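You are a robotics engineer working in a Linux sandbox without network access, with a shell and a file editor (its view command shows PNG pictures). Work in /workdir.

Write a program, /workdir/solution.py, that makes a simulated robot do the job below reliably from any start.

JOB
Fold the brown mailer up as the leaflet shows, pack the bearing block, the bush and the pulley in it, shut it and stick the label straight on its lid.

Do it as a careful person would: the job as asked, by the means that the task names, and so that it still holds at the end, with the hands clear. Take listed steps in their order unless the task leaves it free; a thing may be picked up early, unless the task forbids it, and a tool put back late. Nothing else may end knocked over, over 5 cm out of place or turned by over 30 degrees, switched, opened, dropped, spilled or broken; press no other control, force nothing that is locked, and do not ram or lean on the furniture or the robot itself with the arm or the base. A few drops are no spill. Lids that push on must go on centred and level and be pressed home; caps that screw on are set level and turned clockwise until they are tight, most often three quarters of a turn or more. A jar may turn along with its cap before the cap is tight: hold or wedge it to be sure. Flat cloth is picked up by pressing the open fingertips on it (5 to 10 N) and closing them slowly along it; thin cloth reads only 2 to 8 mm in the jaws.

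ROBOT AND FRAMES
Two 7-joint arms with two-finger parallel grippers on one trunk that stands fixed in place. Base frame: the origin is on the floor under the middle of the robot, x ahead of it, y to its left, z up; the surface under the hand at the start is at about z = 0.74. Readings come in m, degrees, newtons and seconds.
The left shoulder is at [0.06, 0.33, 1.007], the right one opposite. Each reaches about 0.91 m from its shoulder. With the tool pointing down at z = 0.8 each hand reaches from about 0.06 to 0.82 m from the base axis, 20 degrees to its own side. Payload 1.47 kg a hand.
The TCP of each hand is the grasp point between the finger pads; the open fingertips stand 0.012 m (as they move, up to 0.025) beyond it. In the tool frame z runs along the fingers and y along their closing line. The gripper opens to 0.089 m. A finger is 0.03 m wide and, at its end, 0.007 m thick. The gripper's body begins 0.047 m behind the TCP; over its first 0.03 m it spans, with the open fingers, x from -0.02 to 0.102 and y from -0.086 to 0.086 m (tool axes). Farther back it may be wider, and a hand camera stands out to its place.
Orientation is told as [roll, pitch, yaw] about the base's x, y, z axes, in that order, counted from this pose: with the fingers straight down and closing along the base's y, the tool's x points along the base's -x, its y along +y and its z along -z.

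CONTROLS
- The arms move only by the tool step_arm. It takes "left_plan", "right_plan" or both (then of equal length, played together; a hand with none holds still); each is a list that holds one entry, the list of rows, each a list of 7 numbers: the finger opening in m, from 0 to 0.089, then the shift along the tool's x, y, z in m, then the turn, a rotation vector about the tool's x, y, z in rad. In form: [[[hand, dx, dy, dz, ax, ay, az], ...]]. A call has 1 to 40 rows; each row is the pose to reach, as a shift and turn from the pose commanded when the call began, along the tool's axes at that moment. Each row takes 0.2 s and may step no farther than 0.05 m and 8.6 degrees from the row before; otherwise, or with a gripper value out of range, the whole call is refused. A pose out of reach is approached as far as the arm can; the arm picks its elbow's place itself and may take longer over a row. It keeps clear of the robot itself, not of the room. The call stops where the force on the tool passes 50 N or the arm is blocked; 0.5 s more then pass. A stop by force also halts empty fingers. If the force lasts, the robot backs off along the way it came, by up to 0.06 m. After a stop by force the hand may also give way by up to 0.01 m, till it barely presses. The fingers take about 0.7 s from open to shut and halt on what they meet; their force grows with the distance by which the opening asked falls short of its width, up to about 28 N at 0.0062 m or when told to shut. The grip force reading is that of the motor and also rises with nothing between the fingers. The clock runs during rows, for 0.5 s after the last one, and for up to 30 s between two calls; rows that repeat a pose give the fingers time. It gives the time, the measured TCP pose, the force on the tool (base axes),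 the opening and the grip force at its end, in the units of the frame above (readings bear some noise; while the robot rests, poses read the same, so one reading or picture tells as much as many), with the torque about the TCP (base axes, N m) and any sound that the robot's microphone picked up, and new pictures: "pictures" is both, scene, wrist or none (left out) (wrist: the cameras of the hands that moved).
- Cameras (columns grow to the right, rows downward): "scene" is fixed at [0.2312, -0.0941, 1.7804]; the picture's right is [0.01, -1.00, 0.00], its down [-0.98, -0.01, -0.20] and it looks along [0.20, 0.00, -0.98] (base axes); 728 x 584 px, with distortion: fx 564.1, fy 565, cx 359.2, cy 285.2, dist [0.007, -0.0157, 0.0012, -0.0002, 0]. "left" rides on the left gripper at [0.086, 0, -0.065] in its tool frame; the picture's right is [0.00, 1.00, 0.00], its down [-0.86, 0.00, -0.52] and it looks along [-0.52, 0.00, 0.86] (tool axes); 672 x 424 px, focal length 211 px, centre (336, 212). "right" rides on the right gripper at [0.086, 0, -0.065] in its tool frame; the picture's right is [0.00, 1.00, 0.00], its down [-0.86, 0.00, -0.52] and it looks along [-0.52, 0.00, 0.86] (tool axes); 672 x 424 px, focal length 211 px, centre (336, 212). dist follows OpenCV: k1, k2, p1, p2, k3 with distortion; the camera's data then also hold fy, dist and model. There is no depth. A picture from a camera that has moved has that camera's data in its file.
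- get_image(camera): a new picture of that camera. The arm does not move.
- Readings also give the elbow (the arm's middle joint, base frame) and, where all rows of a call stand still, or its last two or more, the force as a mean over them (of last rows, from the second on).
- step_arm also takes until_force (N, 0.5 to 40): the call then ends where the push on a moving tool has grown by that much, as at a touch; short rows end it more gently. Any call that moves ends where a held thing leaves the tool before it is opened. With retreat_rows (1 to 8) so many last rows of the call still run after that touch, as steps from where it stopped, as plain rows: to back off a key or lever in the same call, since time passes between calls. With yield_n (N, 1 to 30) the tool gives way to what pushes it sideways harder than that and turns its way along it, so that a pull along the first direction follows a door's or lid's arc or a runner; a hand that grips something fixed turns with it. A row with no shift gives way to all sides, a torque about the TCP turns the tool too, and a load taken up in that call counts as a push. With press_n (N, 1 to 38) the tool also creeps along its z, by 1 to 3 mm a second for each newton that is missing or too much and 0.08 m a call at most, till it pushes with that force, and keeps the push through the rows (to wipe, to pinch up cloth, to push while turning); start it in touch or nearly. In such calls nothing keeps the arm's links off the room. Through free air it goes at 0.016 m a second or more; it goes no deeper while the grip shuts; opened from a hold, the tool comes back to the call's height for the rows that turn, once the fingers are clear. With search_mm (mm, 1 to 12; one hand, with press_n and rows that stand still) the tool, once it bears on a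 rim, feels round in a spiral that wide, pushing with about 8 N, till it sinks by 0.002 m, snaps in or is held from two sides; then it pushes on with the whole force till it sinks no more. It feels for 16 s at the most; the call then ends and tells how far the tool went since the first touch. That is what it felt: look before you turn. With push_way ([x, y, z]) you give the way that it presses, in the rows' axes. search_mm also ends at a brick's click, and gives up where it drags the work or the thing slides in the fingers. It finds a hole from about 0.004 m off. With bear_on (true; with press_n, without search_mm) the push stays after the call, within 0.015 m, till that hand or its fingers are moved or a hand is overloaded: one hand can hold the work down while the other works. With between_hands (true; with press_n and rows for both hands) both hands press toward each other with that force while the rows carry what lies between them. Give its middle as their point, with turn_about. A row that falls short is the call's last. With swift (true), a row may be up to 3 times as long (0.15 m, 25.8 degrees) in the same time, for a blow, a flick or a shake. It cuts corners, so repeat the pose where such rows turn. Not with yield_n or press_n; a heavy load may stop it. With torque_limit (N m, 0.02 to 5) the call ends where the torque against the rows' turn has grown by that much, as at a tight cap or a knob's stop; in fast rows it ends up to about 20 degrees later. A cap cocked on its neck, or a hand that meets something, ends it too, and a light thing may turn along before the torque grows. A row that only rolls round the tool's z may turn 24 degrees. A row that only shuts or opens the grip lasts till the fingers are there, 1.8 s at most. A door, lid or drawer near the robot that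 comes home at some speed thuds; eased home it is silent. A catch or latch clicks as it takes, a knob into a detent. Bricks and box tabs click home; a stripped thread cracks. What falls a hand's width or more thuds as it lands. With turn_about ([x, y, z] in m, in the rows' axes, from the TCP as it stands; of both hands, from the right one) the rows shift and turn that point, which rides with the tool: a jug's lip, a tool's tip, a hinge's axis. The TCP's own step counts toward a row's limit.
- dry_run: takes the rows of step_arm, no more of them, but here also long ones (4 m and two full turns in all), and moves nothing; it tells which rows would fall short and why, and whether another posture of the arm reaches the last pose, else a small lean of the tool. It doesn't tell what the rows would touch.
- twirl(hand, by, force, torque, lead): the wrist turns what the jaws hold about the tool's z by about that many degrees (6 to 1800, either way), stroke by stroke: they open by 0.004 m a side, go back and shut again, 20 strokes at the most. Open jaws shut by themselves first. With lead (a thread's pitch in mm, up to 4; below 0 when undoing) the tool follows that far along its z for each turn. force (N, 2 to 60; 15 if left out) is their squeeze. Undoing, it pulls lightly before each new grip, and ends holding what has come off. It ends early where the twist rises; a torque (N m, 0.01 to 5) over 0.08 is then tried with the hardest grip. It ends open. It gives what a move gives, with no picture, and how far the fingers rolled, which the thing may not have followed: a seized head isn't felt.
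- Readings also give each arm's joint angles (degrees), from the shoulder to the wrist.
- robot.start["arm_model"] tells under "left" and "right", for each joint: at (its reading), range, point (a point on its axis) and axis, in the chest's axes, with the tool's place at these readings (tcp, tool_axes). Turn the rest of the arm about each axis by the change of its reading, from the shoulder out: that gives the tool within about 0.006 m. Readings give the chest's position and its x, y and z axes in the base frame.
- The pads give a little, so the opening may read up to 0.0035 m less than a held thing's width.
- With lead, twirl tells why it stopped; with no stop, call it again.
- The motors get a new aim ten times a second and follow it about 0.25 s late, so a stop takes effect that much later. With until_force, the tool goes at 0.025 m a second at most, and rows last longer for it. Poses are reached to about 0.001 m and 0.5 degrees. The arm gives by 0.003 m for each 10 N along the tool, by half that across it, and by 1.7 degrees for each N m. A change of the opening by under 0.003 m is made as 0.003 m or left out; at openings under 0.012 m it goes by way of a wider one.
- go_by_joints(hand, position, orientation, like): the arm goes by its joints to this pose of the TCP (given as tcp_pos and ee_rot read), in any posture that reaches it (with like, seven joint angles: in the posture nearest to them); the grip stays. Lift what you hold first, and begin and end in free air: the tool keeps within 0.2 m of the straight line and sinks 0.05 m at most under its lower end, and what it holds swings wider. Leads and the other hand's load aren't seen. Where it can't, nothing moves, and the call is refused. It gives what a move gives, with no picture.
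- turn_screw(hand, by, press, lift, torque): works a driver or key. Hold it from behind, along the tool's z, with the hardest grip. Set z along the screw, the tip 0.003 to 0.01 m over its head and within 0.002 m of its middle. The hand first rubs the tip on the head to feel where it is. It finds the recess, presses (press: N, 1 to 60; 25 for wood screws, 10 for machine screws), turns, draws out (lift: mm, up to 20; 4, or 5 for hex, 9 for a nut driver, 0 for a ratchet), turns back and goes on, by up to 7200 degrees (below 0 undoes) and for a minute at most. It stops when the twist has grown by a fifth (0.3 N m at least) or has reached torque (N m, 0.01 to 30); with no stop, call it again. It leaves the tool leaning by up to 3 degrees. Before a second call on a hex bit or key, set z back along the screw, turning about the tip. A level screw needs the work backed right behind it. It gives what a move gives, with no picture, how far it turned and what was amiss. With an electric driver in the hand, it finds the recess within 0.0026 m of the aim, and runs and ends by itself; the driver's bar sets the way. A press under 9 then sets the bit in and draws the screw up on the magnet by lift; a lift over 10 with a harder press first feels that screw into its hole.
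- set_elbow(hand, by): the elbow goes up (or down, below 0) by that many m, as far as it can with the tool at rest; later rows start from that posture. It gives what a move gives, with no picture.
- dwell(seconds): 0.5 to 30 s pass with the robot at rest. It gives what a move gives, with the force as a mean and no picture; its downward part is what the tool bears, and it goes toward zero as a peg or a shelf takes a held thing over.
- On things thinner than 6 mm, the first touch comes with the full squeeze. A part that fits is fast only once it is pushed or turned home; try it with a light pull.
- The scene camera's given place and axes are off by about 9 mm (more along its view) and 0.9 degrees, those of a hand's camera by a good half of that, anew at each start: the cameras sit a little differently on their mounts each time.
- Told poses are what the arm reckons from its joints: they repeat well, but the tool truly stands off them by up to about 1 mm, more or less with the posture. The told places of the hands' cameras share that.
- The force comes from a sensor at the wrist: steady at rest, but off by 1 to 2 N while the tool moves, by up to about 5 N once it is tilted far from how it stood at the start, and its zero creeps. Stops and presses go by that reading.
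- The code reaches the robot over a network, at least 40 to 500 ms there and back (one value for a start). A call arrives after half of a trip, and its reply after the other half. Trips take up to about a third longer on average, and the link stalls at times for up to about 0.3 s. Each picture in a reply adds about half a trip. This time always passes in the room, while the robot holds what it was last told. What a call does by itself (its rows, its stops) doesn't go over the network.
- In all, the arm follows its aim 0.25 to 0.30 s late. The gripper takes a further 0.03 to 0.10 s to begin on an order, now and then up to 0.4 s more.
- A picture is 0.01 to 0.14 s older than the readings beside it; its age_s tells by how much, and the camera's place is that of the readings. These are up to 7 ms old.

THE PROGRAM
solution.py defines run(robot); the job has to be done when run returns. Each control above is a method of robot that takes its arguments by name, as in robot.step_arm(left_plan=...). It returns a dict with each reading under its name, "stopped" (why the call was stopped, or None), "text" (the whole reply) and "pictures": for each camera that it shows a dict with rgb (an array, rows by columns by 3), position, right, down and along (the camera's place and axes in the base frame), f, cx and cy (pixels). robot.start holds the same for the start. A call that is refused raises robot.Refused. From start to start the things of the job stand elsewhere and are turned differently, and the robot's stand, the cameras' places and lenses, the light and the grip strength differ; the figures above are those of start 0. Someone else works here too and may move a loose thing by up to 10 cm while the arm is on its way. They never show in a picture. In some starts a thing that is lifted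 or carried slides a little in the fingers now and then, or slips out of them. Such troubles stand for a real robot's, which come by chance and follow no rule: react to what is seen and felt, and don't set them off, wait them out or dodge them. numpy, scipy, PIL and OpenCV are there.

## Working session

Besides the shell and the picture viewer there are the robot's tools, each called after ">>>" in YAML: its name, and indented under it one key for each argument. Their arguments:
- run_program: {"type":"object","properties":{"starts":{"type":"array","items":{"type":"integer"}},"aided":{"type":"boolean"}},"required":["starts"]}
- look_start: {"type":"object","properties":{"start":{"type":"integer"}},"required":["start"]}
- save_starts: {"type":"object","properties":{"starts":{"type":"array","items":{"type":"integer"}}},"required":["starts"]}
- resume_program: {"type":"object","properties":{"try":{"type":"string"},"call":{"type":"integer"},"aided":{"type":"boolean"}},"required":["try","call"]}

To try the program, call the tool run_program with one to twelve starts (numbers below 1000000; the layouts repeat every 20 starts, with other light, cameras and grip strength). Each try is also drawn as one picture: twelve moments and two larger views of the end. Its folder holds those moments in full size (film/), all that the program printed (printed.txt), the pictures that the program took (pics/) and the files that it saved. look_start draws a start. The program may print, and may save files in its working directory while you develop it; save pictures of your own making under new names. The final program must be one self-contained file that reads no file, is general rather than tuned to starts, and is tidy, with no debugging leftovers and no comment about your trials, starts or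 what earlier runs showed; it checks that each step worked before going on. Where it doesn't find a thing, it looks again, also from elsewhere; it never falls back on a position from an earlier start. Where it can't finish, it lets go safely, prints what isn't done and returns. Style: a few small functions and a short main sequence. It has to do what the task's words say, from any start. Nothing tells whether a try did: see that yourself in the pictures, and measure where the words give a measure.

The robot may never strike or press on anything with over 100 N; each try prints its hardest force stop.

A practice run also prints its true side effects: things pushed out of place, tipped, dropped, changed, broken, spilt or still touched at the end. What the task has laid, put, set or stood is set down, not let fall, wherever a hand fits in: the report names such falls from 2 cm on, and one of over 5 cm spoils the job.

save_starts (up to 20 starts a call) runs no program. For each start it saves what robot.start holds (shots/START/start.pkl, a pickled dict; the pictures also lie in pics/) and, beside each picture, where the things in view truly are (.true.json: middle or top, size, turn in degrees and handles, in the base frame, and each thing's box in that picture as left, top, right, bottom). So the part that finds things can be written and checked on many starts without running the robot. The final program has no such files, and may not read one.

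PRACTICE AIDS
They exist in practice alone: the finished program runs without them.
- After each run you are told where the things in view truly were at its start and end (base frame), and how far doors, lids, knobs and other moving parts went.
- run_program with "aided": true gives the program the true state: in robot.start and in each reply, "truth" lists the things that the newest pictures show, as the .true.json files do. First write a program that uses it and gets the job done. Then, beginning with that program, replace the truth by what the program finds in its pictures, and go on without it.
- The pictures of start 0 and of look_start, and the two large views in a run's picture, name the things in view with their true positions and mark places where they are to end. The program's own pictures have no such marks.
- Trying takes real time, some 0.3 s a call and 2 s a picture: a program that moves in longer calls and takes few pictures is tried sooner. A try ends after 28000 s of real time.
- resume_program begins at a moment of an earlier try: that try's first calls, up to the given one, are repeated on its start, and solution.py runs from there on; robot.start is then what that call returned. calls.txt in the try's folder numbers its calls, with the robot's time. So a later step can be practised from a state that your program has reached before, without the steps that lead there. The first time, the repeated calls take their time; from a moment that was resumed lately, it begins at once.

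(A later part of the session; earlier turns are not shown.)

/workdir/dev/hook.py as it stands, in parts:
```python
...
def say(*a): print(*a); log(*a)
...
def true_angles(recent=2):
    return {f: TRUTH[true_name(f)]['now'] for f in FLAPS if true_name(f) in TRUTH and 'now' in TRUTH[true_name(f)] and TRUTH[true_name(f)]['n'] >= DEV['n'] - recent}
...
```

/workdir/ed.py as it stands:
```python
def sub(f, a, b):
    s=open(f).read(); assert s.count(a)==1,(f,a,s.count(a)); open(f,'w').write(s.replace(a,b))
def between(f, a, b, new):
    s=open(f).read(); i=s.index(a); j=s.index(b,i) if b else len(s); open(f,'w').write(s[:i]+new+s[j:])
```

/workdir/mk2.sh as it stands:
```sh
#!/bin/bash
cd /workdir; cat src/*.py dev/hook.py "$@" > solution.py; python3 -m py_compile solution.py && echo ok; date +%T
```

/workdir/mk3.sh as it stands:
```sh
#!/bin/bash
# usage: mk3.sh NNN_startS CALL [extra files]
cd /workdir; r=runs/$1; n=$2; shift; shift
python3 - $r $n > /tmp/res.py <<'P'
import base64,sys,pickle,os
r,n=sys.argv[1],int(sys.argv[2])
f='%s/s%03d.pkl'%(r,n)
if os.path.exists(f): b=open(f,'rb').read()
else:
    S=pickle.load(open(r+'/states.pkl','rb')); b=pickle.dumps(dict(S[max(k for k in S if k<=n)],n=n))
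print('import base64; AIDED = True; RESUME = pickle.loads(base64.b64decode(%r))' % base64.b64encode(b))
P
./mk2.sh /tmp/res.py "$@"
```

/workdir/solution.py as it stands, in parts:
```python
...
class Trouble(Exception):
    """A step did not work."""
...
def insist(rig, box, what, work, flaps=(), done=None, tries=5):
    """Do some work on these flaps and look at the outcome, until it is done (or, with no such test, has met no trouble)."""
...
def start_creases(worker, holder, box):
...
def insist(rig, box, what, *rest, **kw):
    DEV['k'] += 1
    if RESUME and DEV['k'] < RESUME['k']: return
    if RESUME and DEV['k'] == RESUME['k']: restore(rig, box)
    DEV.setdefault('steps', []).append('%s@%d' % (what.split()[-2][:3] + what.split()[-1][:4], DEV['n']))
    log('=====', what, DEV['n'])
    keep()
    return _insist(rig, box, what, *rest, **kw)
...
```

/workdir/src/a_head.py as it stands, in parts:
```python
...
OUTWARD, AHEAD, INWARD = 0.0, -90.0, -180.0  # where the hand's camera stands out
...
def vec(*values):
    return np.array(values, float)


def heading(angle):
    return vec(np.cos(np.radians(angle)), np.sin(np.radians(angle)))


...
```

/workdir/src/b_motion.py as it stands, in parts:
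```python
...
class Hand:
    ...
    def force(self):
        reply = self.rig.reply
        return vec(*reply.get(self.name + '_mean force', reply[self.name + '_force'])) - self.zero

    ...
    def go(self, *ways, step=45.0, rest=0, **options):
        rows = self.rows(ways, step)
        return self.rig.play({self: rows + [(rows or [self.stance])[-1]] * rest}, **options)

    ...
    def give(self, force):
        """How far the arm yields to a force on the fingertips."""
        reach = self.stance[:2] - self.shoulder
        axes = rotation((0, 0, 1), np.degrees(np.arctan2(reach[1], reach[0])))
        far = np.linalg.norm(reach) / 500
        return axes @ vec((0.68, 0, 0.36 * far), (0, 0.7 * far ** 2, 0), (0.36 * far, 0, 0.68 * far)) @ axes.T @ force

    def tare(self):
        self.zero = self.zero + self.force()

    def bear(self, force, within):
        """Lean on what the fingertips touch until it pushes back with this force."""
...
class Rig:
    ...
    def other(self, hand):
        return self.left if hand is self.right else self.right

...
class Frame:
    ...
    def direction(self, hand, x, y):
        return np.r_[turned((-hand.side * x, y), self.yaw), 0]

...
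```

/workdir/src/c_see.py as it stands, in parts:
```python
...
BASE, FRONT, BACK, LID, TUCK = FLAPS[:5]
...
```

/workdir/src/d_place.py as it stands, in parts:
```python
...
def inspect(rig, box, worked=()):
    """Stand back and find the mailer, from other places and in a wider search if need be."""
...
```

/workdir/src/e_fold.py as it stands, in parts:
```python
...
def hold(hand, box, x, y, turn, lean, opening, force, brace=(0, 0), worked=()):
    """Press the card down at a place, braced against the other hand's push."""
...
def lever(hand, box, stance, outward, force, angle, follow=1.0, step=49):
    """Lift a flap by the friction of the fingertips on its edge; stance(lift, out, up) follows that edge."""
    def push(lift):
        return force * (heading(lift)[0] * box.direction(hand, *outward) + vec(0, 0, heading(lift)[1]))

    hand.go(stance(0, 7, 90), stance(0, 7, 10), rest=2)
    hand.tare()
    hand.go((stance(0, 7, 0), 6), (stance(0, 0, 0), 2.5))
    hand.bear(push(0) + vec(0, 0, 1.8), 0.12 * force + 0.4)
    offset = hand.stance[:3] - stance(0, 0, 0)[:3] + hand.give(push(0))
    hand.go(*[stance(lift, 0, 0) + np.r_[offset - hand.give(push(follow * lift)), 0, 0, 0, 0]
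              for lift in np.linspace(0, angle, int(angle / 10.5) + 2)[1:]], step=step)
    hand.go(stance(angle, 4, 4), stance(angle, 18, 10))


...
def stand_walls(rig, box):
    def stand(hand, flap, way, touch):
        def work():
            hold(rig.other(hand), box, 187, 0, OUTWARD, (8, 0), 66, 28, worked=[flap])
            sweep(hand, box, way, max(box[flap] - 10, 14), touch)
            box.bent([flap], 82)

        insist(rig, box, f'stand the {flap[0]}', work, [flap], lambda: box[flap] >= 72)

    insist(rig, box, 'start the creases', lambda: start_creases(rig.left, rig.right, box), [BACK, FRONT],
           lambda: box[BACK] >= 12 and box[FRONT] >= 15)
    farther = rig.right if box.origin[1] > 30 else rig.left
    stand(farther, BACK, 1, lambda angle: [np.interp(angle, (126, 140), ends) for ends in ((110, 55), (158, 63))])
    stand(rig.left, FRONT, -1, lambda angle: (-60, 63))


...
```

```bash
cd /workdir && ls dev | tail -5 && cat > dev/x200.py <<'E'
def lever2(hand, box, stance, outward, force, lifts, follow=1.0, step=49):
    def push(lift):
        return force * (heading(lift)[0] * box.direction(hand, *outward) + vec(0, 0, heading(lift)[1]))
    hand.go(stance(0, 7, 30), stance(0, 7, 10), rest=2)
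    hand.tare()
    hand.go((stance(0, 7, 0), 6), (stance(0, 0, 0), 2.5))
    hand.bear(push(0) + vec(0, 0, 1.8), 0.12 * force + 0.4)
    offset = hand.stance[:3] - stance(0, 0, 0)[:3] + hand.give(push(0))
    hand.go(*[stance(lift, 0, 0) + np.r_[offset - hand.give(push(follow * lift)), 0, 0, 0, 0] for lift in lifts], step=step)
    out = (hand.force().round(0), hand.rig.other(hand).force().round(0))
    hand.go(stance(lifts[-1], 4, 4), stance(lifts[-1], 18, 10))
    return out
def experiment(rig, box, parts, label, edge):
    hand, holder = rig.left, rig.right
    def stance(lift, out, up):
        reach, z = 63 * heading(lift)
        return box.stance(hand, 32, -54 - reach - 7 - out, z + up - 0.7, OUTWARD)
    for rep in range(4):
        for name, y, F, lifts in (('base', 30, 28, (9.7, 19.4)), ('F22', 30, 22, (9.7, 19.4)), ('slow', 30, 28, (2, 5.5, 11, 19.4)), ('y15', 15, 28, (9.7, 19.4))):
            inspect(rig, box, [BACK, FRONT])
            try:
                hold(holder, box, -8, y, OUTWARD, (8, 5), 10, F, (0, 7), [BACK])
                hand.go(box.stance(hand, 120, -130, 130, OUTWARD))
                r = lever2(hand, box, stance, (0, -1), 15, lifts)
                say(name, 'fw %.0f' % true_angles().get(FRONT, -99), *r)
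            except Trouble as t:
                say(name, str(t)[:70])
E
./mk3.sh 123_start34 72 dev/x200.py
```

```text
x6.py
x6h.py
x7.py
x8.py
x9.py
ok
18:53:05
```

>>> resume_program:
  try: "123_start34"
  call: 73
  aided: true

```text
start 34: the program ran to its end; ended at 594 s after 253 calls; force stops 6, the hardest at 50 N; side effects: ship box is still touched; picture: runs/124_start34/film.png
truly, at the start (base frame, m): brown mailer middle [0.552, 0.094, 0.741], turned -175.0 degrees; bearing block middle [0.454, 0.525, 0.748], turned 24.0 degrees; brown mailer inside top [0.552, 0.09, 0.743], turned -175.0 degrees; bush middle [0.461, 0.366, 0.748], turned -88.0 degrees; pulley middle [0.339, 0.305, 0.748], turned 75.0 degrees; label middle [0.389, -0.309, 0.815], turned -108.0 degrees; brown mailer right back ear middle [0.44, 0.001, 0.742], turned to 0.0 degrees (shut 90.0, open 0.0); brown mailer right lid wing middle [0.455, -0.084, 0.742], turned to 0.0 degrees (shut 90.0, open 0.0); brown mailer back wall middle [0.559, 0.008, 0.741], turned to -0.0 degrees (shut 90.0, open 0.0); brown mailer lid middle [0.565, -0.075, 0.741], turned to 0.0 degrees (shut 90.0, open 0.0); brown mailer right outer wall middle [0.422, 0.084, 0.741], turned to -0.0 degrees (shut 90.0, open 0.0); brown mailer right wall top middle [0.388, 0.081, 0.741], turned to -0.0 degrees (shut 90.0, open 0.0); brown mailer right inner wall middle [0.353, 0.078, 0.741], turned to 0.0 degrees (shut 90.0, open 0.0); brown mailer tuck flap middle [0.572, -0.155, 0.741], turned to -0.0 degrees (shut 90.0, open 0.0); brown mailer right front ear middle [0.427, 0.168, 0.742], turned to 0.0 degrees (shut 90.0, open 0.0); brown mailer left lid wing middle [0.675, -0.067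, 0.741], turned to 0.0 degrees (shut 90.0, open 0.0)
truly, at the end (base frame, m): brown mailer middle [0.442, 0.062, 0.741], turned 104.0 degrees; brown mailer inside top [0.438, 0.061, 0.743], turned 104.0 degrees; bush middle [0.539, 0.42, 0.748], turned -88.0 degrees; pulley middle [0.342, 0.42, 0.748], turned 74.0 degrees; label middle [0.389, -0.309, 0.815], turned -108.0 degrees; brown mailer back wall middle [0.361, 0.043, 0.755], turned to 24.3 degrees (shut 90.0, open 0.0); brown mailer front wall middle [0.524, 0.082, 0.745], turned to 6.9 degrees (shut 90.0, open 0.0); brown mailer right front ear middle [0.495, 0.197, 0.745], turned to -0.1 degrees (shut 90.0, open 0.0); brown mailer right outer wall middle [0.411, 0.189, 0.742], turned to 0.1 degrees (shut 90.0, open 0.0); brown mailer right back ear middle [0.335, 0.159, 0.754], turned to 0.1 degrees (shut 90.0, open 0.0); brown mailer left outer wall middle [0.472, -0.064, 0.742], turned to 0.6 degrees (shut 90.0, open 0.0); brown mailer left back ear middle [0.391, -0.072, 0.754], turned to 0.1 degrees (shut 90.0, open 0.0); brown mailer lid middle [0.287, 0.025, 0.789], turned to -0.5 degrees (shut 90.0, open 0.0); brown mailer left front ear middle [0.551, -0.033, 0.745], turned to 0.3 degrees (shut 90.0, open 0.0); brown mailer right wall top middle [0.403, 0.222, 0.742], turned to -0.0 degrees (shut 90.0, open 0.0); brown mailer left wall top middle [0.481, -0.098, 0.742], turned to -0.2 degrees (shut 90.0, open 0.0)
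truly, parts that move: brown mailer right back ear turns from 90 (shut) to 0 (open) degrees: 0 at the start, 0 to 0.2 on the way, 0.1 at the end; brown mailer right lid wing turns from 90 (shut) to 0 (open) degrees: 0 at the start, 0 to 0.2 on the way, 0.1 at the end; brown mailer back wall turns from 90 (shut) to 0 (open) degrees: -0 at the start, -0 to 70.4 on the way, 24.3 at the end; brown mailer lid turns from 90 (shut) to 0 (open) degrees: 0 at the start, -0.5 to 0.3 on the way, -0.5 at the end; brown mailer right outer wall turns from 90 (shut) to 0 (open) degrees: -0 at the start, -0 to 2.4 on the way, 0.1 at the end; brown mailer right wall top turns from 90 (shut) to 0 (open) degrees: -0 at the start, -0 to 0.2 on the way, -0 at the end; brown mailer right inner wall turns from 90 (shut) to 0 (open) degrees: 0 at the start, -0.1 to 0 on the way, -0.1 at the end; brown mailer tuck flap turns from 90 (shut) to 0 (open) degrees: -0 at the start, -0 to -0 on the way, -0 at the end
77 t=157 LOOK inspect<experiment [0.49, 0.54] BAD at [465.   64.   90.6] tilt 26 err [ 0.3 -6.3 -0.1] fw=0/71 bw=28/1
base the arm was stopped: stopped in row 2 (right hand): the force on the t
F22 the arm was stopped: stopped in row 2 (right hand): the force on the t
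slow fw -0 [16.  2. -0.] [-10.  -0.  29.]
y15 fw 0 [15.  2.  1.] [-8.  0. 28.]
base fw 1 [15.  2.  1.] [-9. -1. 27.]
F22 the arm was stopped: stopped in row 2 (right hand): the force on the t
slow fw 1 [16.  2.  0.] [-10.   0.  29.]
y15 the arm was stopped: stopped in row 2 (right hand): the force on the t
base the arm was stopped: stopped in row 2 (right hand): the force on the t
F22 the arm was stopped: stopped in row 2 (right hand): the force on the t
slow fw 4 [14.  2.  1.] [-9. -0. 28.]
y15 fw 4 [14.  2.  1.] [-9. -1. 27.]
base fw 5 [14.  2.  1.] [-9. -1. 28.]
F22 fw 5 [12.  3.  1.] [-7. -1. 24.]
slow fw 6 [14.  2.  2.] [-9. -1. 28.]
y15 fw 7 [14.  2.  2.] [-7. -1. 26.]
steps  end@325
label [-347.4  140.6] yaw -32 [0.815, 0.816]
```

```bash
cd /workdir && python3 - <<'E'
from ed import *
sub('src/e_fold.py', """              for lift in np.linspace(0, angle, int(angle / 10.5) + 2)[1:]], step=step)""",
"""              for lift in (2, 5.5, *np.linspace(0, angle, int(angle / 10.5) + 2)[1:])], step=step)""")
sub('src/e_fold.py', """           lambda: box[BACK] >= 12 and box[FRONT] >= 15)""", """           lambda: box[BACK] >= 12 and box[FRONT] >= 15, tries=8)""")
E
cat src/*.py > solution.py; python3 -m pyflakes solution.py 2>&1 | head; python3 - <<'E'
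import ast,re
src=open('/workdir/solution.py').read()
t=ast.parse(src)
names=[n.name for n in ast.walk(t) if isinstance(n,(ast.FunctionDef,ast.ClassDef))]
for n in t.body:
    if isinstance(n,ast.Assign):
        for x in ast.walk(n.targets[0]):
            if isinstance(x,ast.Name): names.append(x.id)
for n in set(names):
    c=len(re.findall(r'\b'+n+r'\b',src))
    if c<2: print('unused',n)
print(max(len(l) for l in src.splitlines()), len(src.splitlines()))
for f in ast.walk(t):
    if isinstance(f,ast.FunctionDef):
        used={x.id for x in ast.walk(f) if isinstance(x,ast.Name)}
        for a in f.args.args:
            if a.arg not in used and a.arg!='self': print(f.name,'arg unused',a.arg)
E
mkdir -p old/src6 && cp src/*.py old/src6/
```

```text
python3.13: No module named pyflakes
unused run
unused __getitem__
145 1376
```

>>> run_program:
  starts: [40,43,45,46,47,50]
  aided: false

```text
start 40: the program ran to its end; ended at 830 s after 401 calls; force stops 0; side effects: none; picture: runs/125_start40/film.png
truly, at the start (base frame, m): brown mailer middle [0.572, -0.072, 0.741], turned 42.0 degrees; bearing block middle [0.329, 0.185, 0.748], turned -83.0 degrees; brown mailer inside top [0.57, -0.069, 0.743], turned 42.0 degrees; bush middle [0.418, 0.24, 0.748], turned 10.0 degrees; pulley middle [0.518, 0.296, 0.748], turned -79.0 degrees; label middle [0.547, -0.437, 0.815], turned -103.0 degrees; brown mailer left outer wall middle [0.475, -0.159, 0.741], turned to -0.0 degrees (shut 90.0, open 0.0); brown mailer left wall top middle [0.449, -0.182, 0.741], turned to 0.0 degrees (shut 90.0, open 0.0); brown mailer left back ear middle [0.428, -0.088, 0.741], turned to 0.0 degrees (shut 90.0, open 0.0); brown mailer left inner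 wall middle [0.424, -0.205, 0.741], turned to 0.0 degrees (shut 90.0, open 0.0); brown mailer right lid wing middle [0.542, 0.128, 0.741], turned to 0.0 degrees (shut 90.0, open 0.0); brown mailer left front ear middle [0.539, -0.214, 0.741], turned to -0.0 degrees (shut 90.0, open 0.0); brown mailer right back ear middle [0.605, 0.069, 0.741], turned to 0.0 degrees (shut 90.0, open 0.0); brown mailer left lid wing middle [0.377, -0.019, 0.741], turned to 0.0 degrees (shut 90.0, open 0.0); brown mailer back wall middle [0.515, -0.008, 0.741], turned to -0.0 degrees (shut 90.0, open 0.0); brown mailer right inner wall middle [0.721, 0.06, 0.741], turned to 0.0 degrees (shut 90.0, open 0.0)
truly, at the end (base frame, m): label middle [0.465, 0.018, 0.804], turned -87.0 degrees; brown mailer left wall top middle [0.469, -0.096, 0.805], turned to 86.7 degrees (shut 90.0, open 0.0); brown mailer right wall top middle [0.461, 0.094, 0.805], turned to 87.8 degrees (shut 90.0, open 0.0); brown mailer left outer wall middle [0.469, -0.099, 0.773], turned to 89.6 degrees (shut 90.0, open 0.0); brown mailer right outer wall middle [0.461, 0.098, 0.773], turned to 89.6 degrees (shut 90.0, open 0.0); brown mailer left lid wing middle [0.468, -0.087, 0.779], turned to 91.3 degrees (shut 90.0, open 0.0); brown mailer left inner wall middle [0.469, -0.092, 0.774], turned to 92.6 degrees (shut 90.0, open 0.0); brown mailer right lid wing middle [0.46, 0.085, 0.779], turned to 91.6 degrees (shut 90.0, open 0.0); brown mailer right inner wall middle [0.461, 0.09, 0.774], turned to 91.6 degrees (shut 90.0, open 0.0); brown mailer lid middle [0.465, -0.001, 0.802], turned to 91.3 degrees (shut 90.0, open 0.0); brown mailer front wall middle [0.519, 0.001, 0.773], turned to 89.2 degrees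 (shut 90.0, open 0.0); brown mailer back wall middle [0.412, -0.003, 0.773], turned to 91.2 degrees (shut 90.0, open 0.0); label feeder middle [0.596, -0.449, 0.777], turned -103.0 degrees; leaflet middle [0.879, -0.029, 0.873], turned -87.0 degrees
truly, parts that move: brown mailer left outer wall turns from 90 (shut) to 0 (open) degrees: -0 at the start, -0.6 to 90.4 on the way, 89.6 at the end; brown mailer left wall top turns from 90 (shut) to 0 (open) degrees: 0 at the start, -0.7 to 90 on the way, 86.7 at the end; brown mailer left back ear turns from 90 (shut) to 0 (open) degrees: 0 at the start, -23.9 to 163.2 on the way, 89.5 at the end; brown mailer left inner wall turns from 90 (shut) to 0 (open) degrees: 0 at the start, 0 to 130.9 on the way, 92.6 at the end; brown mailer right lid wing turns from 90 (shut) to 0 (open) degrees: 0 at the start, 0 to 172 on the way, 91.6 at the end; brown mailer left front ear turns from 90 (shut) to 0 (open) degrees: -0 at the start, -9.3 to 164.2 on the way, 89.5 at the end; brown mailer right back ear turns from 90 (shut) to 0 (open) degrees: 0 at the start, -23.9 to 164.7 on the way, 89.5 at the end; brown mailer left lid wing turns from 90 (shut) to 0 (open) degrees: 0 at the start, -9.1 to 172 on the way, 91.3 at the end
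The mailer is folded, packed, shut and labelled.

start 43: the program ran to its end; ended at 939 s after 414 calls; force stops 0; side effects: none; picture: runs/125_start43/film.png
truly, at the start (base frame, m): brown mailer middle [0.386, -0.068, 0.741], turned -94.0 degrees; bearing block middle [0.295, 0.192, 0.748], turned 160.0 degrees; brown mailer inside top [0.39, -0.068, 0.743], turned -94.0 degrees; bush middle [0.443, 0.233, 0.748], turned -167.0 degrees; pulley middle [0.587, 0.106, 0.748], turned 22.0 degrees; label middle [0.448, -0.363, 0.815], turned -109.0 degrees; brown mailer left inner wall middle [0.399, 0.131, 0.741], turned to 0.0 degrees (shut 90.0, open 0.0); brown mailer left wall top middle [0.397, 0.097, 0.741], turned to 0.0 degrees (shut 90.0, open 0.0); brown mailer left outer wall middle [0.394, 0.062, 0.741], turned to -0.0 degrees (shut 90.0, open 0.0); brown mailer left back ear middle [0.478, 0.045, 0.741], turned to 0.0 degrees (shut 90.0, open 0.0); brown mailer left front ear middle [0.31, 0.056, 0.741], turned to -0.0 degrees (shut 90.0, open 0.0); brown mailer left lid wing middle [0.562, 0.031, 0.741], turned to 0.0 degrees (shut 90.0, open 0.0); brown mailer right outer wall middle [0.377, -0.198, 0.741], turned to -0.0 degrees (shut 90.0, open 0.0); brown mailer right wall top middle [0.375, -0.232, 0.741], turned to 0.0 degrees (shut 90.0, open 0.0); brown mailer right back ear middle [0.462, -0.192, 0.741], turned to 0.0 degrees (shut 90.0, open 0.0); brown mailer right inner wall middle [0.373, -0.266, 0.741], turned to 0.0 degrees (shut 90.0, open 0.0)
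truly, at the end (base frame, m): label middle [0.466, 0.036, 0.804], turned -89.0 degrees; brown mailer left wall top middle [0.467, -0.078, 0.805], turned to 86.9 degrees (shut 90.0, open 0.0); brown mailer right wall top middle [0.463, 0.113, 0.805], turned to 88.5 degrees (shut 90.0, open 0.0); brown mailer left outer wall middle [0.467, -0.081, 0.773], turned to 89.6 degrees (shut 90.0, open 0.0); brown mailer right outer wall middle [0.463, 0.116, 0.773], turned to 89.6 degrees (shut 90.0, open 0.0); brown mailer right lid wing middle [0.462, 0.104, 0.779], turned to 92.4 degrees (shut 90.0, open 0.0); brown mailer left inner wall middle [0.467, -0.074, 0.774], turned to 92.4 degrees (shut 90.0, open 0.0); brown mailer left lid wing middle [0.465, -0.067, 0.779], turned to 95.8 degrees (shut 90.0, open 0.0); brown mailer right inner wall middle [0.463, 0.109, 0.774], turned to 90.9 degrees (shut 90.0, open 0.0); brown mailer lid middle [0.465, 0.018, 0.802], turned to 91.3 degrees (shut 90.0, open 0.0); label feeder middle [0.496, -0.379, 0.777], turned -109.0 degrees; brown mailer front wall middle [0.519, 0.019, 0.773], turned to 89.2 degrees (shut 90.0, open 0.0); brown mailer back wall middle [0.412, 0.017, 0.773], turned to 91.2 degrees (shut 90.0, open 0.0); leaflet middle [0.821, -0.084, 0.873], turned -86.0 degrees
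truly, parts that move: brown mailer left inner wall turns from 90 (shut) to 0 (open) degrees: 0 at the start, 0 to 133.8 on the way, 92.4 at the end; brown mailer left wall top turns from 90 (shut) to 0 (open) degrees: 0 at the start, -0.7 to 88.6 on the way, 86.9 at the end; brown mailer left outer wall turns from 90 (shut) to 0 (open) degrees: -0 at the start, -0.2 to 90.4 on the way, 89.6 at the end; brown mailer left back ear turns from 90 (shut) to 0 (open) degrees: 0 at the start, -21.8 to 164.2 on the way, 89.5 at the end; brown mailer left front ear turns from 90 (shut) to 0 (open) degrees: -0 at the start, -9.2 to 162.5 on the way, 89.5 at the end; brown mailer left lid wing turns from 90 (shut) to 0 (open) degrees: 0 at the start, -9.4 to 172 on the way, 95.8 at the end; brown mailer right outer wall turns from 90 (shut) to 0 (open) degrees: -0 at the start, -0.1 to 90.4 on the way, 89.6 at the end; brown mailer right wall top turns from 90 (shut) to 0 (open) degrees: 0 at the start, 0 to 89.9 on the way, 88.5 at the end
The mailer is folded, packed, shut and labelled.

start 45: the program ran to its end; ended at 878 s after 427 calls; force stops 1, the hardest at 50 N; side effects: none; picture: runs/125_start45/film.png
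truly, at the start (base frame, m): brown mailer middle [0.485, -0.012, 0.741], turned -73.0 degrees; bearing block middle [0.387, 0.309, 0.748], turned -117.0 degrees; brown mailer inside top [0.489, -0.011, 0.743], turned -73.0 degrees; bush middle [0.554, 0.287, 0.748], turned 137.0 degrees; pulley middle [0.643, 0.234, 0.748], turned -88.0 degrees; label middle [0.573, -0.361, 0.815], turned -52.0 degrees; brown mailer left inner wall middle [0.427, 0.178, 0.741], turned to 0.0 degrees (shut 90.0, open 0.0); brown mailer left wall top middle [0.437, 0.145, 0.741], turned to 0.0 degrees (shut 90.0, open 0.0); brown mailer left outer wall middle [0.447, 0.112, 0.741], turned to -0.0 degrees (shut 90.0, open 0.0); brown mailer left front ear middle [0.37, 0.077, 0.741], turned to -0.0 degrees (shut 90.0, open 0.0); brown mailer left back ear middle [0.531, 0.126, 0.741], turned to 0.0 degrees (shut 90.0, open 0.0); brown mailer right front ear middle [0.439, -0.15, 0.741], turned to -0.0 degrees (shut 90.0, open 0.0); brown mailer right outer wall middle [0.523, -0.137, 0.741], turned to -0.0 degrees (shut 90.0, open 0.0); brown mailer right wall top middle [0.533, -0.17, 0.741], turned to 0.0 degrees (shut 90.0, open 0.0); brown mailer front wall middle [0.403, -0.037, 0.741], turned to 0.0 degrees (shut 90.0, open 0.0); brown mailer right inner wall middle [0.543, -0.203, 0.741], turned to 0.0 degrees (shut 90.0, open 0.0)
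truly, at the end (base frame, m): label middle [0.468, 0.087, 0.804], turned -88.0 degrees; brown mailer left wall top middle [0.474, -0.024, 0.805], turned to 87.3 degrees (shut 90.0, open 0.0); brown mailer right wall top middle [0.463, 0.166, 0.805], turned to 87.5 degrees (shut 90.0, open 0.0); brown mailer left outer wall middle [0.474, -0.028, 0.773], turned to 89.6 degrees (shut 90.0, open 0.0); brown mailer right outer wall middle [0.463, 0.169, 0.773], turned to 89.6 degrees (shut 90.0, open 0.0); brown mailer left lid wing middle [0.472, -0.016, 0.779], turned to 91.3 degrees (shut 90.0, open 0.0); brown mailer right lid wing middle [0.463, 0.157, 0.779], turned to 91.0 degrees (shut 90.0, open 0.0); brown mailer left inner wall middle [0.473, -0.021, 0.774], turned to 92.0 degrees (shut 90.0, open 0.0); brown mailer right inner wall middle [0.463, 0.162, 0.774], turned to 91.8 degrees (shut 90.0, open 0.0); brown mailer lid middle [0.468, 0.071, 0.802], turned to 91.3 degrees (shut 90.0, open 0.0); brown mailer front wall middle [0.523, 0.074, 0.773], turned to 89.2 degrees (shut 90.0, open 0.0); brown mailer back wall middle [0.415, 0.068, 0.773], turned to 91.2 degrees (shut 90.0, open 0.0); label feeder middle [0.612, -0.33, 0.777], turned -52.0 degrees; leaflet middle [0.931, -0.093, 0.873], turned -87.0 degrees
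truly, parts that move: brown mailer left inner wall turns from 90 (shut) to 0 (open) degrees: 0 at the start, 0 to 132.1 on the way, 92 at the end; brown mailer left wall top turns from 90 (shut) to 0 (open) degrees: 0 at the start, -0.6 to 92.1 on the way, 87.3 at the end; brown mailer left outer wall turns from 90 (shut) to 0 (open) degrees: -0 at the start, -0.4 to 90.4 on the way, 89.6 at the end; brown mailer left front ear turns from 90 (shut) to 0 (open) degrees: -0 at the start, -8.7 to 162.7 on the way, 89.5 at the end; brown mailer left back ear turns from 90 (shut) to 0 (open) degrees: 0 at the start, -16.9 to 165.4 on the way, 89.5 at the end; brown mailer right front ear turns from 90 (shut) to 0 (open) degrees: -0 at the start, -1 to 163.8 on the way, 89.5 at the end; brown mailer right outer wall turns from 90 (shut) to 0 (open) degrees: -0 at the start, -0.1 to 90.4 on the way, 89.6 at the end; brown mailer right wall top turns from 90 (shut) to 0 (open) degrees: 0 at the start, -0.5 to 89.1 on the way, 87.5 at the end
start the creases: the arm was stopped: stopped in row 3 (right hand): the force on the tool passed its limit at 50 N (the readings are from after the stop); the commanded pose is now the measured one
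The mailer is folded, packed, shut and labelled.

start 46: the program ran to its end; ended at 884 s after 407 calls; force stops 0; side effects: none; picture: runs/125_start46/film.png
truly, at the start (base frame, m): brown mailer middle [0.453, 0.035, 0.741], turned -140.0 degrees; bearing block middle [0.382, 0.26, 0.748], turned -55.0 degrees; brown mailer inside top [0.455, 0.032, 0.743], turned -140.0 degrees; bush middle [0.472, 0.285, 0.748], turned -31.0 degrees; pulley middle [0.623, 0.231, 0.748], turned 140.0 degrees; label middle [0.443, -0.448, 0.815], turned -106.0 degrees; brown mailer right back ear middle [0.415, -0.106, 0.741], turned to 0.0 degrees (shut 90.0, open 0.0); brown mailer right lid wing middle [0.476, -0.166, 0.741], turned to 0.0 degrees (shut 90.0, open 0.0); brown mailer back wall middle [0.507, -0.031, 0.741], turned to -0.0 degrees (shut 90.0, open 0.0); brown mailer lid middle [0.56, -0.096, 0.741], turned to -0.0 degrees (shut 90.0, open 0.0); brown mailer right outer wall middle [0.352, -0.048, 0.741], turned to -0.0 degrees (shut 90.0, open 0.0); brown mailer right wall top middle [0.325, -0.07, 0.741], turned to 0.0 degrees (shut 90.0, open 0.0); brown mailer right inner wall middle [0.299, -0.092, 0.741], turned to 0.0 degrees (shut 90.0, open 0.0); brown mailer tuck flap middle [0.612, -0.158, 0.741], turned to -0.0 degrees (shut 90.0, open 0.0); brown mailer right front ear middle [0.308, 0.024, 0.741], turned to -0.0 degrees (shut 90.0, open 0.0); brown mailer left lid wing middle [0.646, -0.026, 0.741], turned to 0.0 degrees (shut 90.0, open 0.0)
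truly, at the end (base frame, m): label middle [0.457, 0.008, 0.804], turned -93.0 degrees; brown mailer right wall top middle [0.461, 0.085, 0.805], turned to 86.8 degrees (shut 90.0, open 0.0); brown mailer left wall top middle [0.448, -0.105, 0.805], turned to 88.6 degrees (shut 90.0, open 0.0); brown mailer right outer wall middle [0.461, 0.088, 0.773], turned to 89.6 degrees (shut 90.0, open 0.0); brown mailer left outer wall middle [0.448, -0.109, 0.773], turned to 89.6 degrees (shut 90.0, open 0.0); brown mailer right lid wing middle [0.459, 0.076, 0.779], turned to 91.6 degrees (shut 90.0, open 0.0); brown mailer left lid wing middle [0.448, -0.096, 0.779], turned to 91.6 degrees (shut 90.0, open 0.0); brown mailer right inner wall middle [0.46, 0.081, 0.774], turned to 92.6 degrees (shut 90.0, open 0.0); brown mailer left inner wall middle [0.448, -0.102, 0.774], turned to 90.8 degrees (shut 90.0, open 0.0); brown mailer lid middle [0.454, -0.01, 0.802], turned to 91.3 degrees (shut 90.0, open 0.0); brown mailer front wall middle [0.509, -0.014, 0.773], turned to 89.2 degrees (shut 90.0, open 0.0); brown mailer back wall middle [0.401, -0.007, 0.773], turned to 91.2 degrees (shut 90.0, open 0.0); label feeder middle [0.491, -0.462, 0.777], turned -106.0 degrees; leaflet middle [0.873, 0.079, 0.873], turned -93.0 degrees
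truly, parts that move: brown mailer right back ear turns from 90 (shut) to 0 (open) degrees: 0 at the start, -21.4 to 164 on the way, 89.5 at the end; brown mailer right lid wing turns from 90 (shut) to 0 (open) degrees: 0 at the start, 0 to 172 on the way, 91.6 at the end; brown mailer back wall turns from 90 (shut) to 0 (open) degrees: -0 at the start, -0 to 145.4 on the way, 91.2 at the end; brown mailer lid turns from 90 (shut) to 0 (open) degrees: -0 at the start, -7.7 to 91.4 on the way, 91.3 at the end; brown mailer right outer wall turns from 90 (shut) to 0 (open) degrees: -0 at the start, -0 to 90.4 on the way, 89.6 at the end; brown mailer right wall top turns from 90 (shut) to 0 (open) degrees: 0 at the start, 0 to 90.6 on the way, 86.8 at the end; brown mailer right inner wall turns from 90 (shut) to 0 (open) degrees: 0 at the start, 0 to 129.4 on the way, 92.6 at the end; brown mailer tuck flap turns from 90 (shut) to 0 (open) degrees: -0 at the start, -0 to 117.3 on the way, 88.3 at the end
The mailer is folded, packed, shut and labelled.

start 47: the program ran to its end; ended at 813 s after 403 calls; force stops 0; side effects: none; picture: runs/125_start47/film.png
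truly, at the start (base frame, m): brown mailer middle [0.413, 0.143, 0.741], turned -58.0 degrees; bearing block middle [0.47, 0.55, 0.748], turned -89.0 degrees; brown mailer inside top [0.416, 0.146, 0.743], turned -58.0 degrees; bush middle [0.34, 0.579, 0.748], turned -97.0 degrees; pulley middle [0.451, 0.467, 0.748], turned 1.0 degrees; label middle [0.407, -0.296, 0.815], turned -68.0 degrees; brown mailer right outer wall middle [0.482, 0.033, 0.741], turned to -0.0 degrees (shut 90.0, open 0.0); brown mailer right wall top middle [0.5, 0.003, 0.741], turned to 0.0 degrees (shut 90.0, open 0.0); brown mailer right back ear middle [0.547, 0.087, 0.741], turned to 0.0 degrees (shut 90.0, open 0.0); brown mailer right front ear middle [0.404, -0.002, 0.741], turned to -0.0 degrees (shut 90.0, open 0.0); brown mailer left lid wing middle [0.499, 0.327, 0.741], turned to 0.0 degrees (shut 90.0, open 0.0); brown mailer back wall middle [0.486, 0.189, 0.741], turned to -0.0 degrees (shut 90.0, open 0.0); brown mailer front wall middle [0.34, 0.098, 0.741], turned to 0.0 degrees (shut 90.0, open 0.0); brown mailer right inner wall middle [0.518, -0.026, 0.741], turned to 0.0 degrees (shut 90.0, open 0.0); brown mailer left back ear middle [0.421, 0.289, 0.741], turned to 0.0 degrees (shut 90.0, open 0.0); brown mailer left inner wall middle [0.308, 0.312, 0.741], turned to 0.0 degrees (shut 90.0, open 0.0)
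truly, at the end (base frame, m): label middle [0.465, 0.133, 0.804], turned -88.0 degrees; brown mailer right wall top middle [0.462, 0.213, 0.805], turned to 86.3 degrees (shut 90.0, open 0.0); brown mailer left wall top middle [0.466, 0.022, 0.805], turned to 85.6 degrees (shut 90.0, open 0.0); brown mailer right outer wall middle [0.462, 0.216, 0.773], turned to 89.6 degrees (shut 90.0, open 0.0); brown mailer left outer wall middle [0.466, 0.019, 0.773], turned to 89.6 degrees (shut 90.0, open 0.0); brown mailer right lid wing middle [0.462, 0.204, 0.779], turned to 91.5 degrees (shut 90.0, open 0.0); brown mailer left lid wing middle [0.465, 0.031, 0.779], turned to 91.2 degrees (shut 90.0, open 0.0); brown mailer right inner wall middle [0.463, 0.209, 0.774], turned to 93.1 degrees (shut 90.0, open 0.0); brown mailer left inner wall middle [0.466, 0.026, 0.774], turned to 93.8 degrees (shut 90.0, open 0.0); brown mailer lid middle [0.464, 0.117, 0.802], turned to 91.3 degrees (shut 90.0, open 0.0); label feeder middle [0.453, -0.277, 0.777], turned -68.0 degrees; brown mailer front wall middle [0.519, 0.118, 0.773], turned to 89.2 degrees (shut 90.0, open 0.0); brown mailer back wall middle [0.411, 0.116, 0.773], turned to 91.2 degrees (shut 90.0, open 0.0); leaflet middle [0.819, 0.164, 0.873], turned -91.0 degrees
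truly, parts that move: brown mailer right outer wall turns from 90 (shut) to 0 (open) degrees: -0 at the start, -0.1 to 90.4 on the way, 89.6 at the end; brown mailer right wall top turns from 90 (shut) to 0 (open) degrees: 0 at the start, -0.6 to 88.1 on the way, 86.3 at the end; brown mailer right back ear turns from 90 (shut) to 0 (open) degrees: 0 at the start, -18 to 164.9 on the way, 89.5 at the end; brown mailer right front ear turns from 90 (shut) to 0 (open) degrees: -0 at the start, -1 to 162.3 on the way, 89.5 at the end; brown mailer left lid wing turns from 90 (shut) to 0 (open) degrees: 0 at the start, -8.9 to 172 on the way, 91.2 at the end; brown mailer back wall turns from 90 (shut) to 0 (open) degrees: -0 at the start, -0 to 144.1 on the way, 91.2 at the end; brown mailer front wall turns from 90 (shut) to 0 (open) degrees: 0 at the start, 0 to 141 on the way, 89.2 at the end; brown mailer right inner wall turns from 90 (shut) to 0 (open) degrees: 0 at the start, 0 to 130.7 on the way, 93.1 at the end
pack the pulley: it slipped out
pack the pulley: it slipped out
The mailer is folded, packed, shut and labelled.

start 50: the program ran to its end; ended at 881 s after 456 calls; force stops 1, the hardest at 50 N; side effects: none; picture: runs/125_start50/film.png
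truly, at the start (base frame, m): brown mailer middle [0.51, -0.021, 0.741], turned -50.0 degrees; bearing block middle [0.502, 0.297, 0.748], turned 163.0 degrees; brown mailer inside top [0.513, -0.019, 0.743], turned -50.0 degrees; bush middle [0.575, 0.398, 0.748], turned 177.0 degrees; pulley middle [0.629, 0.259, 0.748], turned 34.0 degrees; label middle [0.432, -0.435, 0.815], turned -96.0 degrees; brown mailer front wall middle [0.444, -0.075, 0.741], turned to 0.0 degrees (shut 90.0, open 0.0); brown mailer right front ear middle [0.521, -0.166, 0.741], turned to -0.0 degrees (shut 90.0, open 0.0); brown mailer right outer wall middle [0.593, -0.121, 0.741], turned to -0.0 degrees (shut 90.0, open 0.0); brown mailer left front ear middle [0.369, 0.017, 0.741], turned to -0.0 degrees (shut 90.0, open 0.0); brown mailer right wall top middle [0.615, -0.148, 0.741], turned to 0.0 degrees (shut 90.0, open 0.0); brown mailer right inner wall middle [0.637, -0.174, 0.741], turned to 0.0 degrees (shut 90.0, open 0.0); brown mailer left inner wall middle [0.383, 0.132, 0.741], turned to 0.0 degrees (shut 90.0, open 0.0); brown mailer left outer wall middle [0.427, 0.079, 0.741], turned to -0.0 degrees (shut 90.0, open 0.0); brown mailer back wall middle [0.576, 0.034, 0.741], turned to -0.0 degrees (shut 90.0, open 0.0); brown mailer left wall top middle [0.405, 0.106, 0.741], turned to 0.0 degrees (shut 90.0, open 0.0)
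truly, at the end (base frame, m): label middle [0.46, 0.008, 0.804], turned -87.0 degrees; brown mailer left wall top middle [0.464, -0.107, 0.805], turned to 86.4 degrees (shut 90.0, open 0.0); brown mailer right wall top middle [0.455, 0.083, 0.805], turned to 84.9 degrees (shut 90.0, open 0.0); brown mailer left outer wall middle [0.464, -0.11, 0.773], turned to 89.6 degrees (shut 90.0, open 0.0); brown mailer right outer wall middle [0.455, 0.087, 0.773], turned to 89.6 degrees (shut 90.0, open 0.0); brown mailer left lid wing middle [0.462, -0.098, 0.779], turned to 91.3 degrees (shut 90.0, open 0.0); brown mailer left inner wall middle [0.464, -0.103, 0.774], turned to 93.0 degrees (shut 90.0, open 0.0); brown mailer right inner wall middle [0.455, 0.079, 0.774], turned to 94.4 degrees (shut 90.0, open 0.0); brown mailer right lid wing middle [0.454, 0.073, 0.779], turned to 95.7 degrees (shut 90.0, open 0.0); brown mailer lid middle [0.459, -0.012, 0.802], turned to 91.4 degrees (shut 90.0, open 0.0); brown mailer front wall middle [0.514, -0.009, 0.773], turned to 89.3 degrees (shut 90.0, open 0.0); brown mailer back wall middle [0.406, -0.014, 0.773], turned to 91.1 degrees (shut 90.0, open 0.0); label feeder middle [0.482, -0.441, 0.777], turned -96.0 degrees
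truly, parts that move: brown mailer front wall turns from 90 (shut) to 0 (open) degrees: 0 at the start, 0 to 140.2 on the way, 89.3 at the end; brown mailer right front ear turns from 90 (shut) to 0 (open) degrees: -0 at the start, -0.9 to 159.4 on the way, 89.5 at the end; brown mailer right outer wall turns from 90 (shut) to 0 (open) degrees: -0 at the start, -0.1 to 90.4 on the way, 89.6 at the end; brown mailer left front ear turns from 90 (shut) to 0 (open) degrees: -0 at the start, -7.8 to 161.9 on the way, 89.5 at the end; brown mailer right wall top turns from 90 (shut) to 0 (open) degrees: 0 at the start, -0.9 to 87 on the way, 84.9 at the end; brown mailer right inner wall turns from 90 (shut) to 0 (open) degrees: 0 at the start, 0 to 129.7 on the way, 94.4 at the end; brown mailer left inner wall turns from 90 (shut) to 0 (open) degrees: 0 at the start, 0 to 133.9 on the way, 93 at the end; brown mailer left outer wall turns from 90 (shut) to 0 (open) degrees: -0 at the start, -1.1 to 90.5 on the way, 89.6 at the end
start the creases: the fingertips found no hold
start the creases: the fingertips found no hold
start the creases: the arm was stopped: stopped in row 5 (right hand): the force on the tool passed its limit at 50 N (the readings are from after the stop); the commanded pose is now the measured one
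The mailer is folded, packed, shut and labelled.
```

View /workdir/runs/125_start47/film.png

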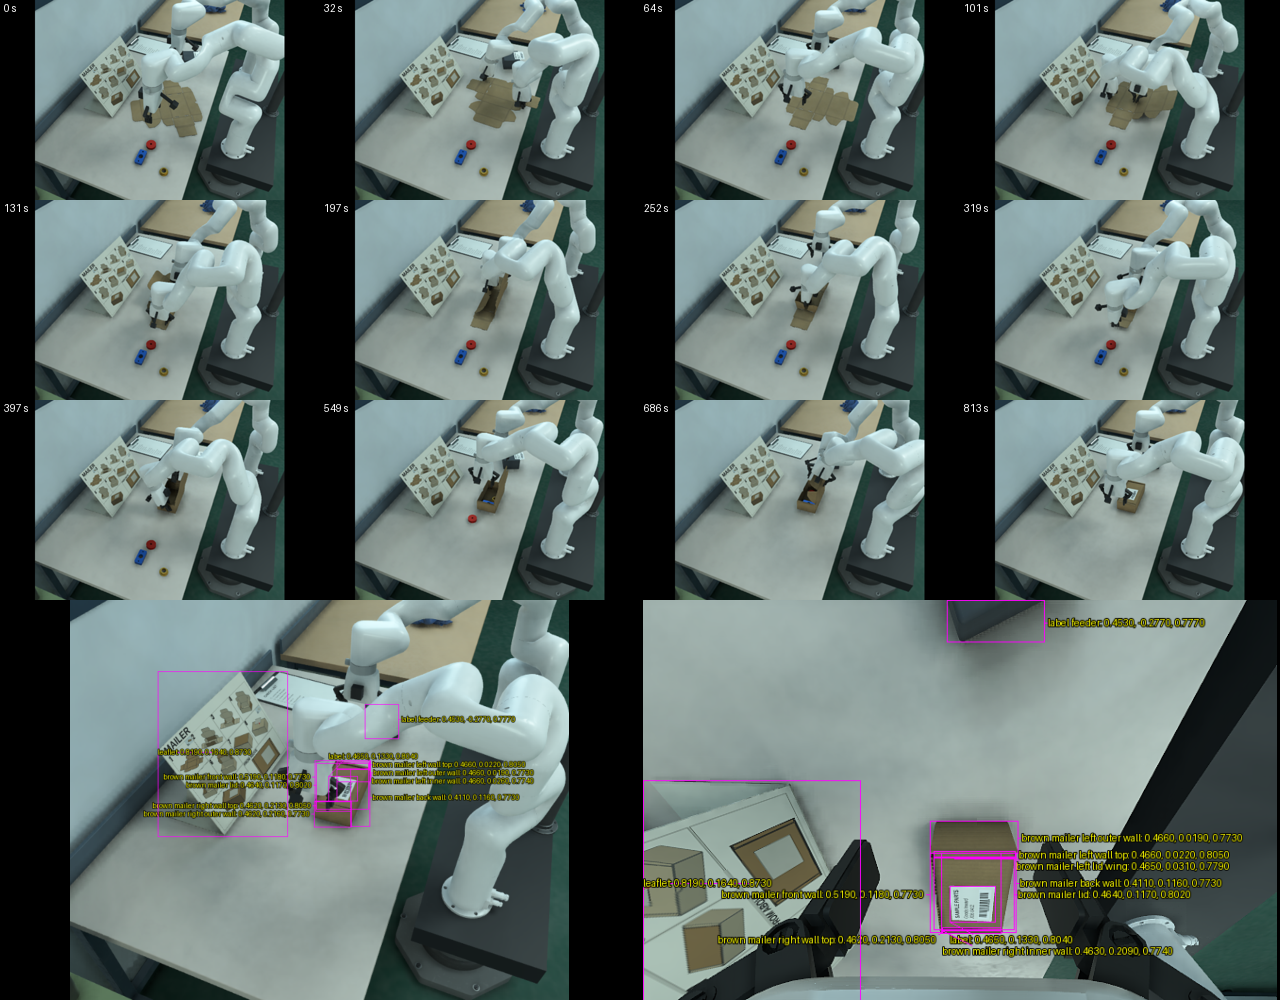

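```bash
cd /workdir && cp solution.py old/final_v1.py && cat > dev/x201.py <<'E'
def fold(rig, box):
    insist(rig, box, 'start the creases', lambda: start_creases(rig.left, rig.right, box), [BACK, FRONT],
           lambda: box[BACK] >= 12 and box[FRONT] >= 15, tries=8)
    raise Trouble('enough')
E
./mk2.sh dev/x201.py; cat runs/125_start50/calls.txt | sed -n 40,60p | cut -c1-200
```

```text
ok
19:31:47
40 81.0 s step_arm
41 81.0 s get_image
42 81.1 s get_image
43 90.3 s step_arm
44 92.0 s step_arm
45 95.4 s step_arm
46 95.4 s get_image
47 95.5 s get_image
48 100.1 s step_arm
49 100.2 s get_image
50 100.3 s get_image
51 106.1 s step_arm
52 109.5 s step_arm
53 109.6 s get_image
54 109.7 s get_image
55 113.2 s step_arm
56 114.2 s step_arm
57 116.8 s step_arm
58 118.0 s step_arm
59 118.0 s get_image
60 119.9 s step_arm
```

>>> run_program:
  starts: [50]
  aided: true

```text
start 50: the program ran to its end; ended at 258 s after 148 calls; force stops 1, the hardest at 50 N; side effects: none; picture: runs/126_start50/film.png
truly, at the start (base frame, m): brown mailer middle [0.51, -0.021, 0.741], turned -50.0 degrees; bearing block middle [0.502, 0.297, 0.748], turned 163.0 degrees; brown mailer inside top [0.513, -0.019, 0.743], turned -50.0 degrees; bush middle [0.575, 0.398, 0.748], turned 177.0 degrees; pulley middle [0.629, 0.259, 0.748], turned 34.0 degrees; label middle [0.432, -0.435, 0.815], turned -96.0 degrees; brown mailer front wall middle [0.444, -0.075, 0.741], turned to 0.0 degrees (shut 90.0, open 0.0); brown mailer right front ear middle [0.521, -0.166, 0.741], turned to -0.0 degrees (shut 90.0, open 0.0); brown mailer right outer wall middle [0.593, -0.121, 0.741], turned to -0.0 degrees (shut 90.0, open 0.0); brown mailer left front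 ear middle [0.369, 0.017, 0.741], turned to -0.0 degrees (shut 90.0, open 0.0); brown mailer right wall top middle [0.615, -0.148, 0.741], turned to 0.0 degrees (shut 90.0, open 0.0); brown mailer right inner wall middle [0.637, -0.174, 0.741], turned to 0.0 degrees (shut 90.0, open 0.0); brown mailer left inner wall middle [0.383, 0.132, 0.741], turned to 0.0 degrees (shut 90.0, open 0.0); brown mailer left outer wall middle [0.427, 0.079, 0.741], turned to -0.0 degrees (shut 90.0, open 0.0); brown mailer back wall middle [0.576, 0.034, 0.741], turned to -0.0 degrees (shut 90.0, open 0.0); brown mailer left wall top middle [0.405, 0.106, 0.741], turned to 0.0 degrees (shut 90.0, open 0.0)
truly, at the end (base frame, m): brown mailer middle [0.466, -0.008, 0.741], turned 92.0 degrees; bearing block middle [0.397, 0.34, 0.748], turned -180.0 degrees; brown mailer inside top [0.462, -0.008, 0.743], turned 92.0 degrees; bush middle [0.575, 0.398, 0.748], turned 177.0 degrees; pulley middle [0.474, 0.43, 0.748], turned 34.0 degrees; label middle [0.432, -0.435, 0.815], turned -96.0 degrees; brown mailer left inner wall middle [0.474, -0.207, 0.743], turned to -0.1 degrees (shut 90.0, open 0.0); brown mailer right inner wall middle [0.458, 0.191, 0.742], turned to -0.0 degrees (shut 90.0, open 0.0); brown mailer left wall top middle [0.473, -0.173, 0.742], turned to 0.0 degrees (shut 90.0, open 0.0); brown mailer right wall top middle [0.459, 0.156, 0.742], turned to 0.2 degrees (shut 90.0, open 0.0); brown mailer right front ear middle [0.542, 0.114, 0.756], turned to 0.0 degrees (shut 90.0, open 0.0); brown mailer left outer wall middle [0.471, -0.138, 0.742], turned to 0.7 degrees (shut 90.0, open 0.0); brown mailer left front ear middle [0.551, -0.124, 0.756], turned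 to 0.0 degrees (shut 90.0, open 0.0); brown mailer right outer wall middle [0.461, 0.122, 0.742], turned to 0.4 degrees (shut 90.0, open 0.0); brown mailer left back ear middle [0.389, -0.13, 0.754], turned to 0.1 degrees (shut 90.0, open 0.0); brown mailer right back ear middle [0.38, 0.107, 0.754], turned to 0.5 degrees (shut 90.0, open 0.0)
truly, parts that move: brown mailer front wall turns from 90 (shut) to 0 (open) degrees: 0 at the start, 0 to 63 on the way, 28.2 at the end; brown mailer right front ear turns from 90 (shut) to 0 (open) degrees: -0 at the start, -0.1 to 0.1 on the way, 0 at the end; brown mailer right outer wall turns from 90 (shut) to 0 (open) degrees: -0 at the start, -0 to 2.7 on the way, 0.4 at the end; brown mailer left front ear turns from 90 (shut) to 0 (open) degrees: -0 at the start, -0 to -0 on the way, 0 at the end; brown mailer right wall top turns from 90 (shut) to 0 (open) degrees: 0 at the start, 0 to 0.3 on the way, 0.2 at the end; brown mailer right inner wall turns from 90 (shut) to 0 (open) degrees: 0 at the start, 0 to 0 on the way, -0 at the end; brown mailer left inner wall turns from 90 (shut) to 0 (open) degrees: 0 at the start, -0.1 to 0 on the way, -0.1 at the end; brown mailer left outer wall turns from 90 (shut) to 0 (open) degrees: -0 at the start, -0.8 to 3 on the way, 0.7 at the end
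survey err [-1.5  0.2] 0.2 [0.84, 0.86, 0.69, 0.8, 0.72, 0.78] [ 6.6 10.4 -2.3 -0.2 -0.4 -0.7] [-3.1  1.6 10.6  0.4  0.1  0. ]
42 t=80 LOOK confirm<slide [0.63, 0.0] BAD at [447.  -38.   24.3] tilt 0 err [-3.6  3.1  0.5] 
50 t=99 LOOK confirm<slide [0.26, 0.7] BAD at [493.  -11.   81.4] tilt 0 err [0.  2.5 0.3] 
start the creases: the arm was stopped: stopped in row 5 (right hand): the force on the tool passed its limit at 50 N (the readings are from after the stop); the commanded pose is now the measured one
start the creases: the fingertips found no hold
start the creases: the fingertips found no hold
start the creases: the fingertips found no hold
Gave up: enough. Not done: fold the mailer, pack the parts, shut the lid, stick the label on.
steps intplac@31 thecrea@54 end@148
label [-425.3   51. ] yaw -8 [0.815, 0.816]
```

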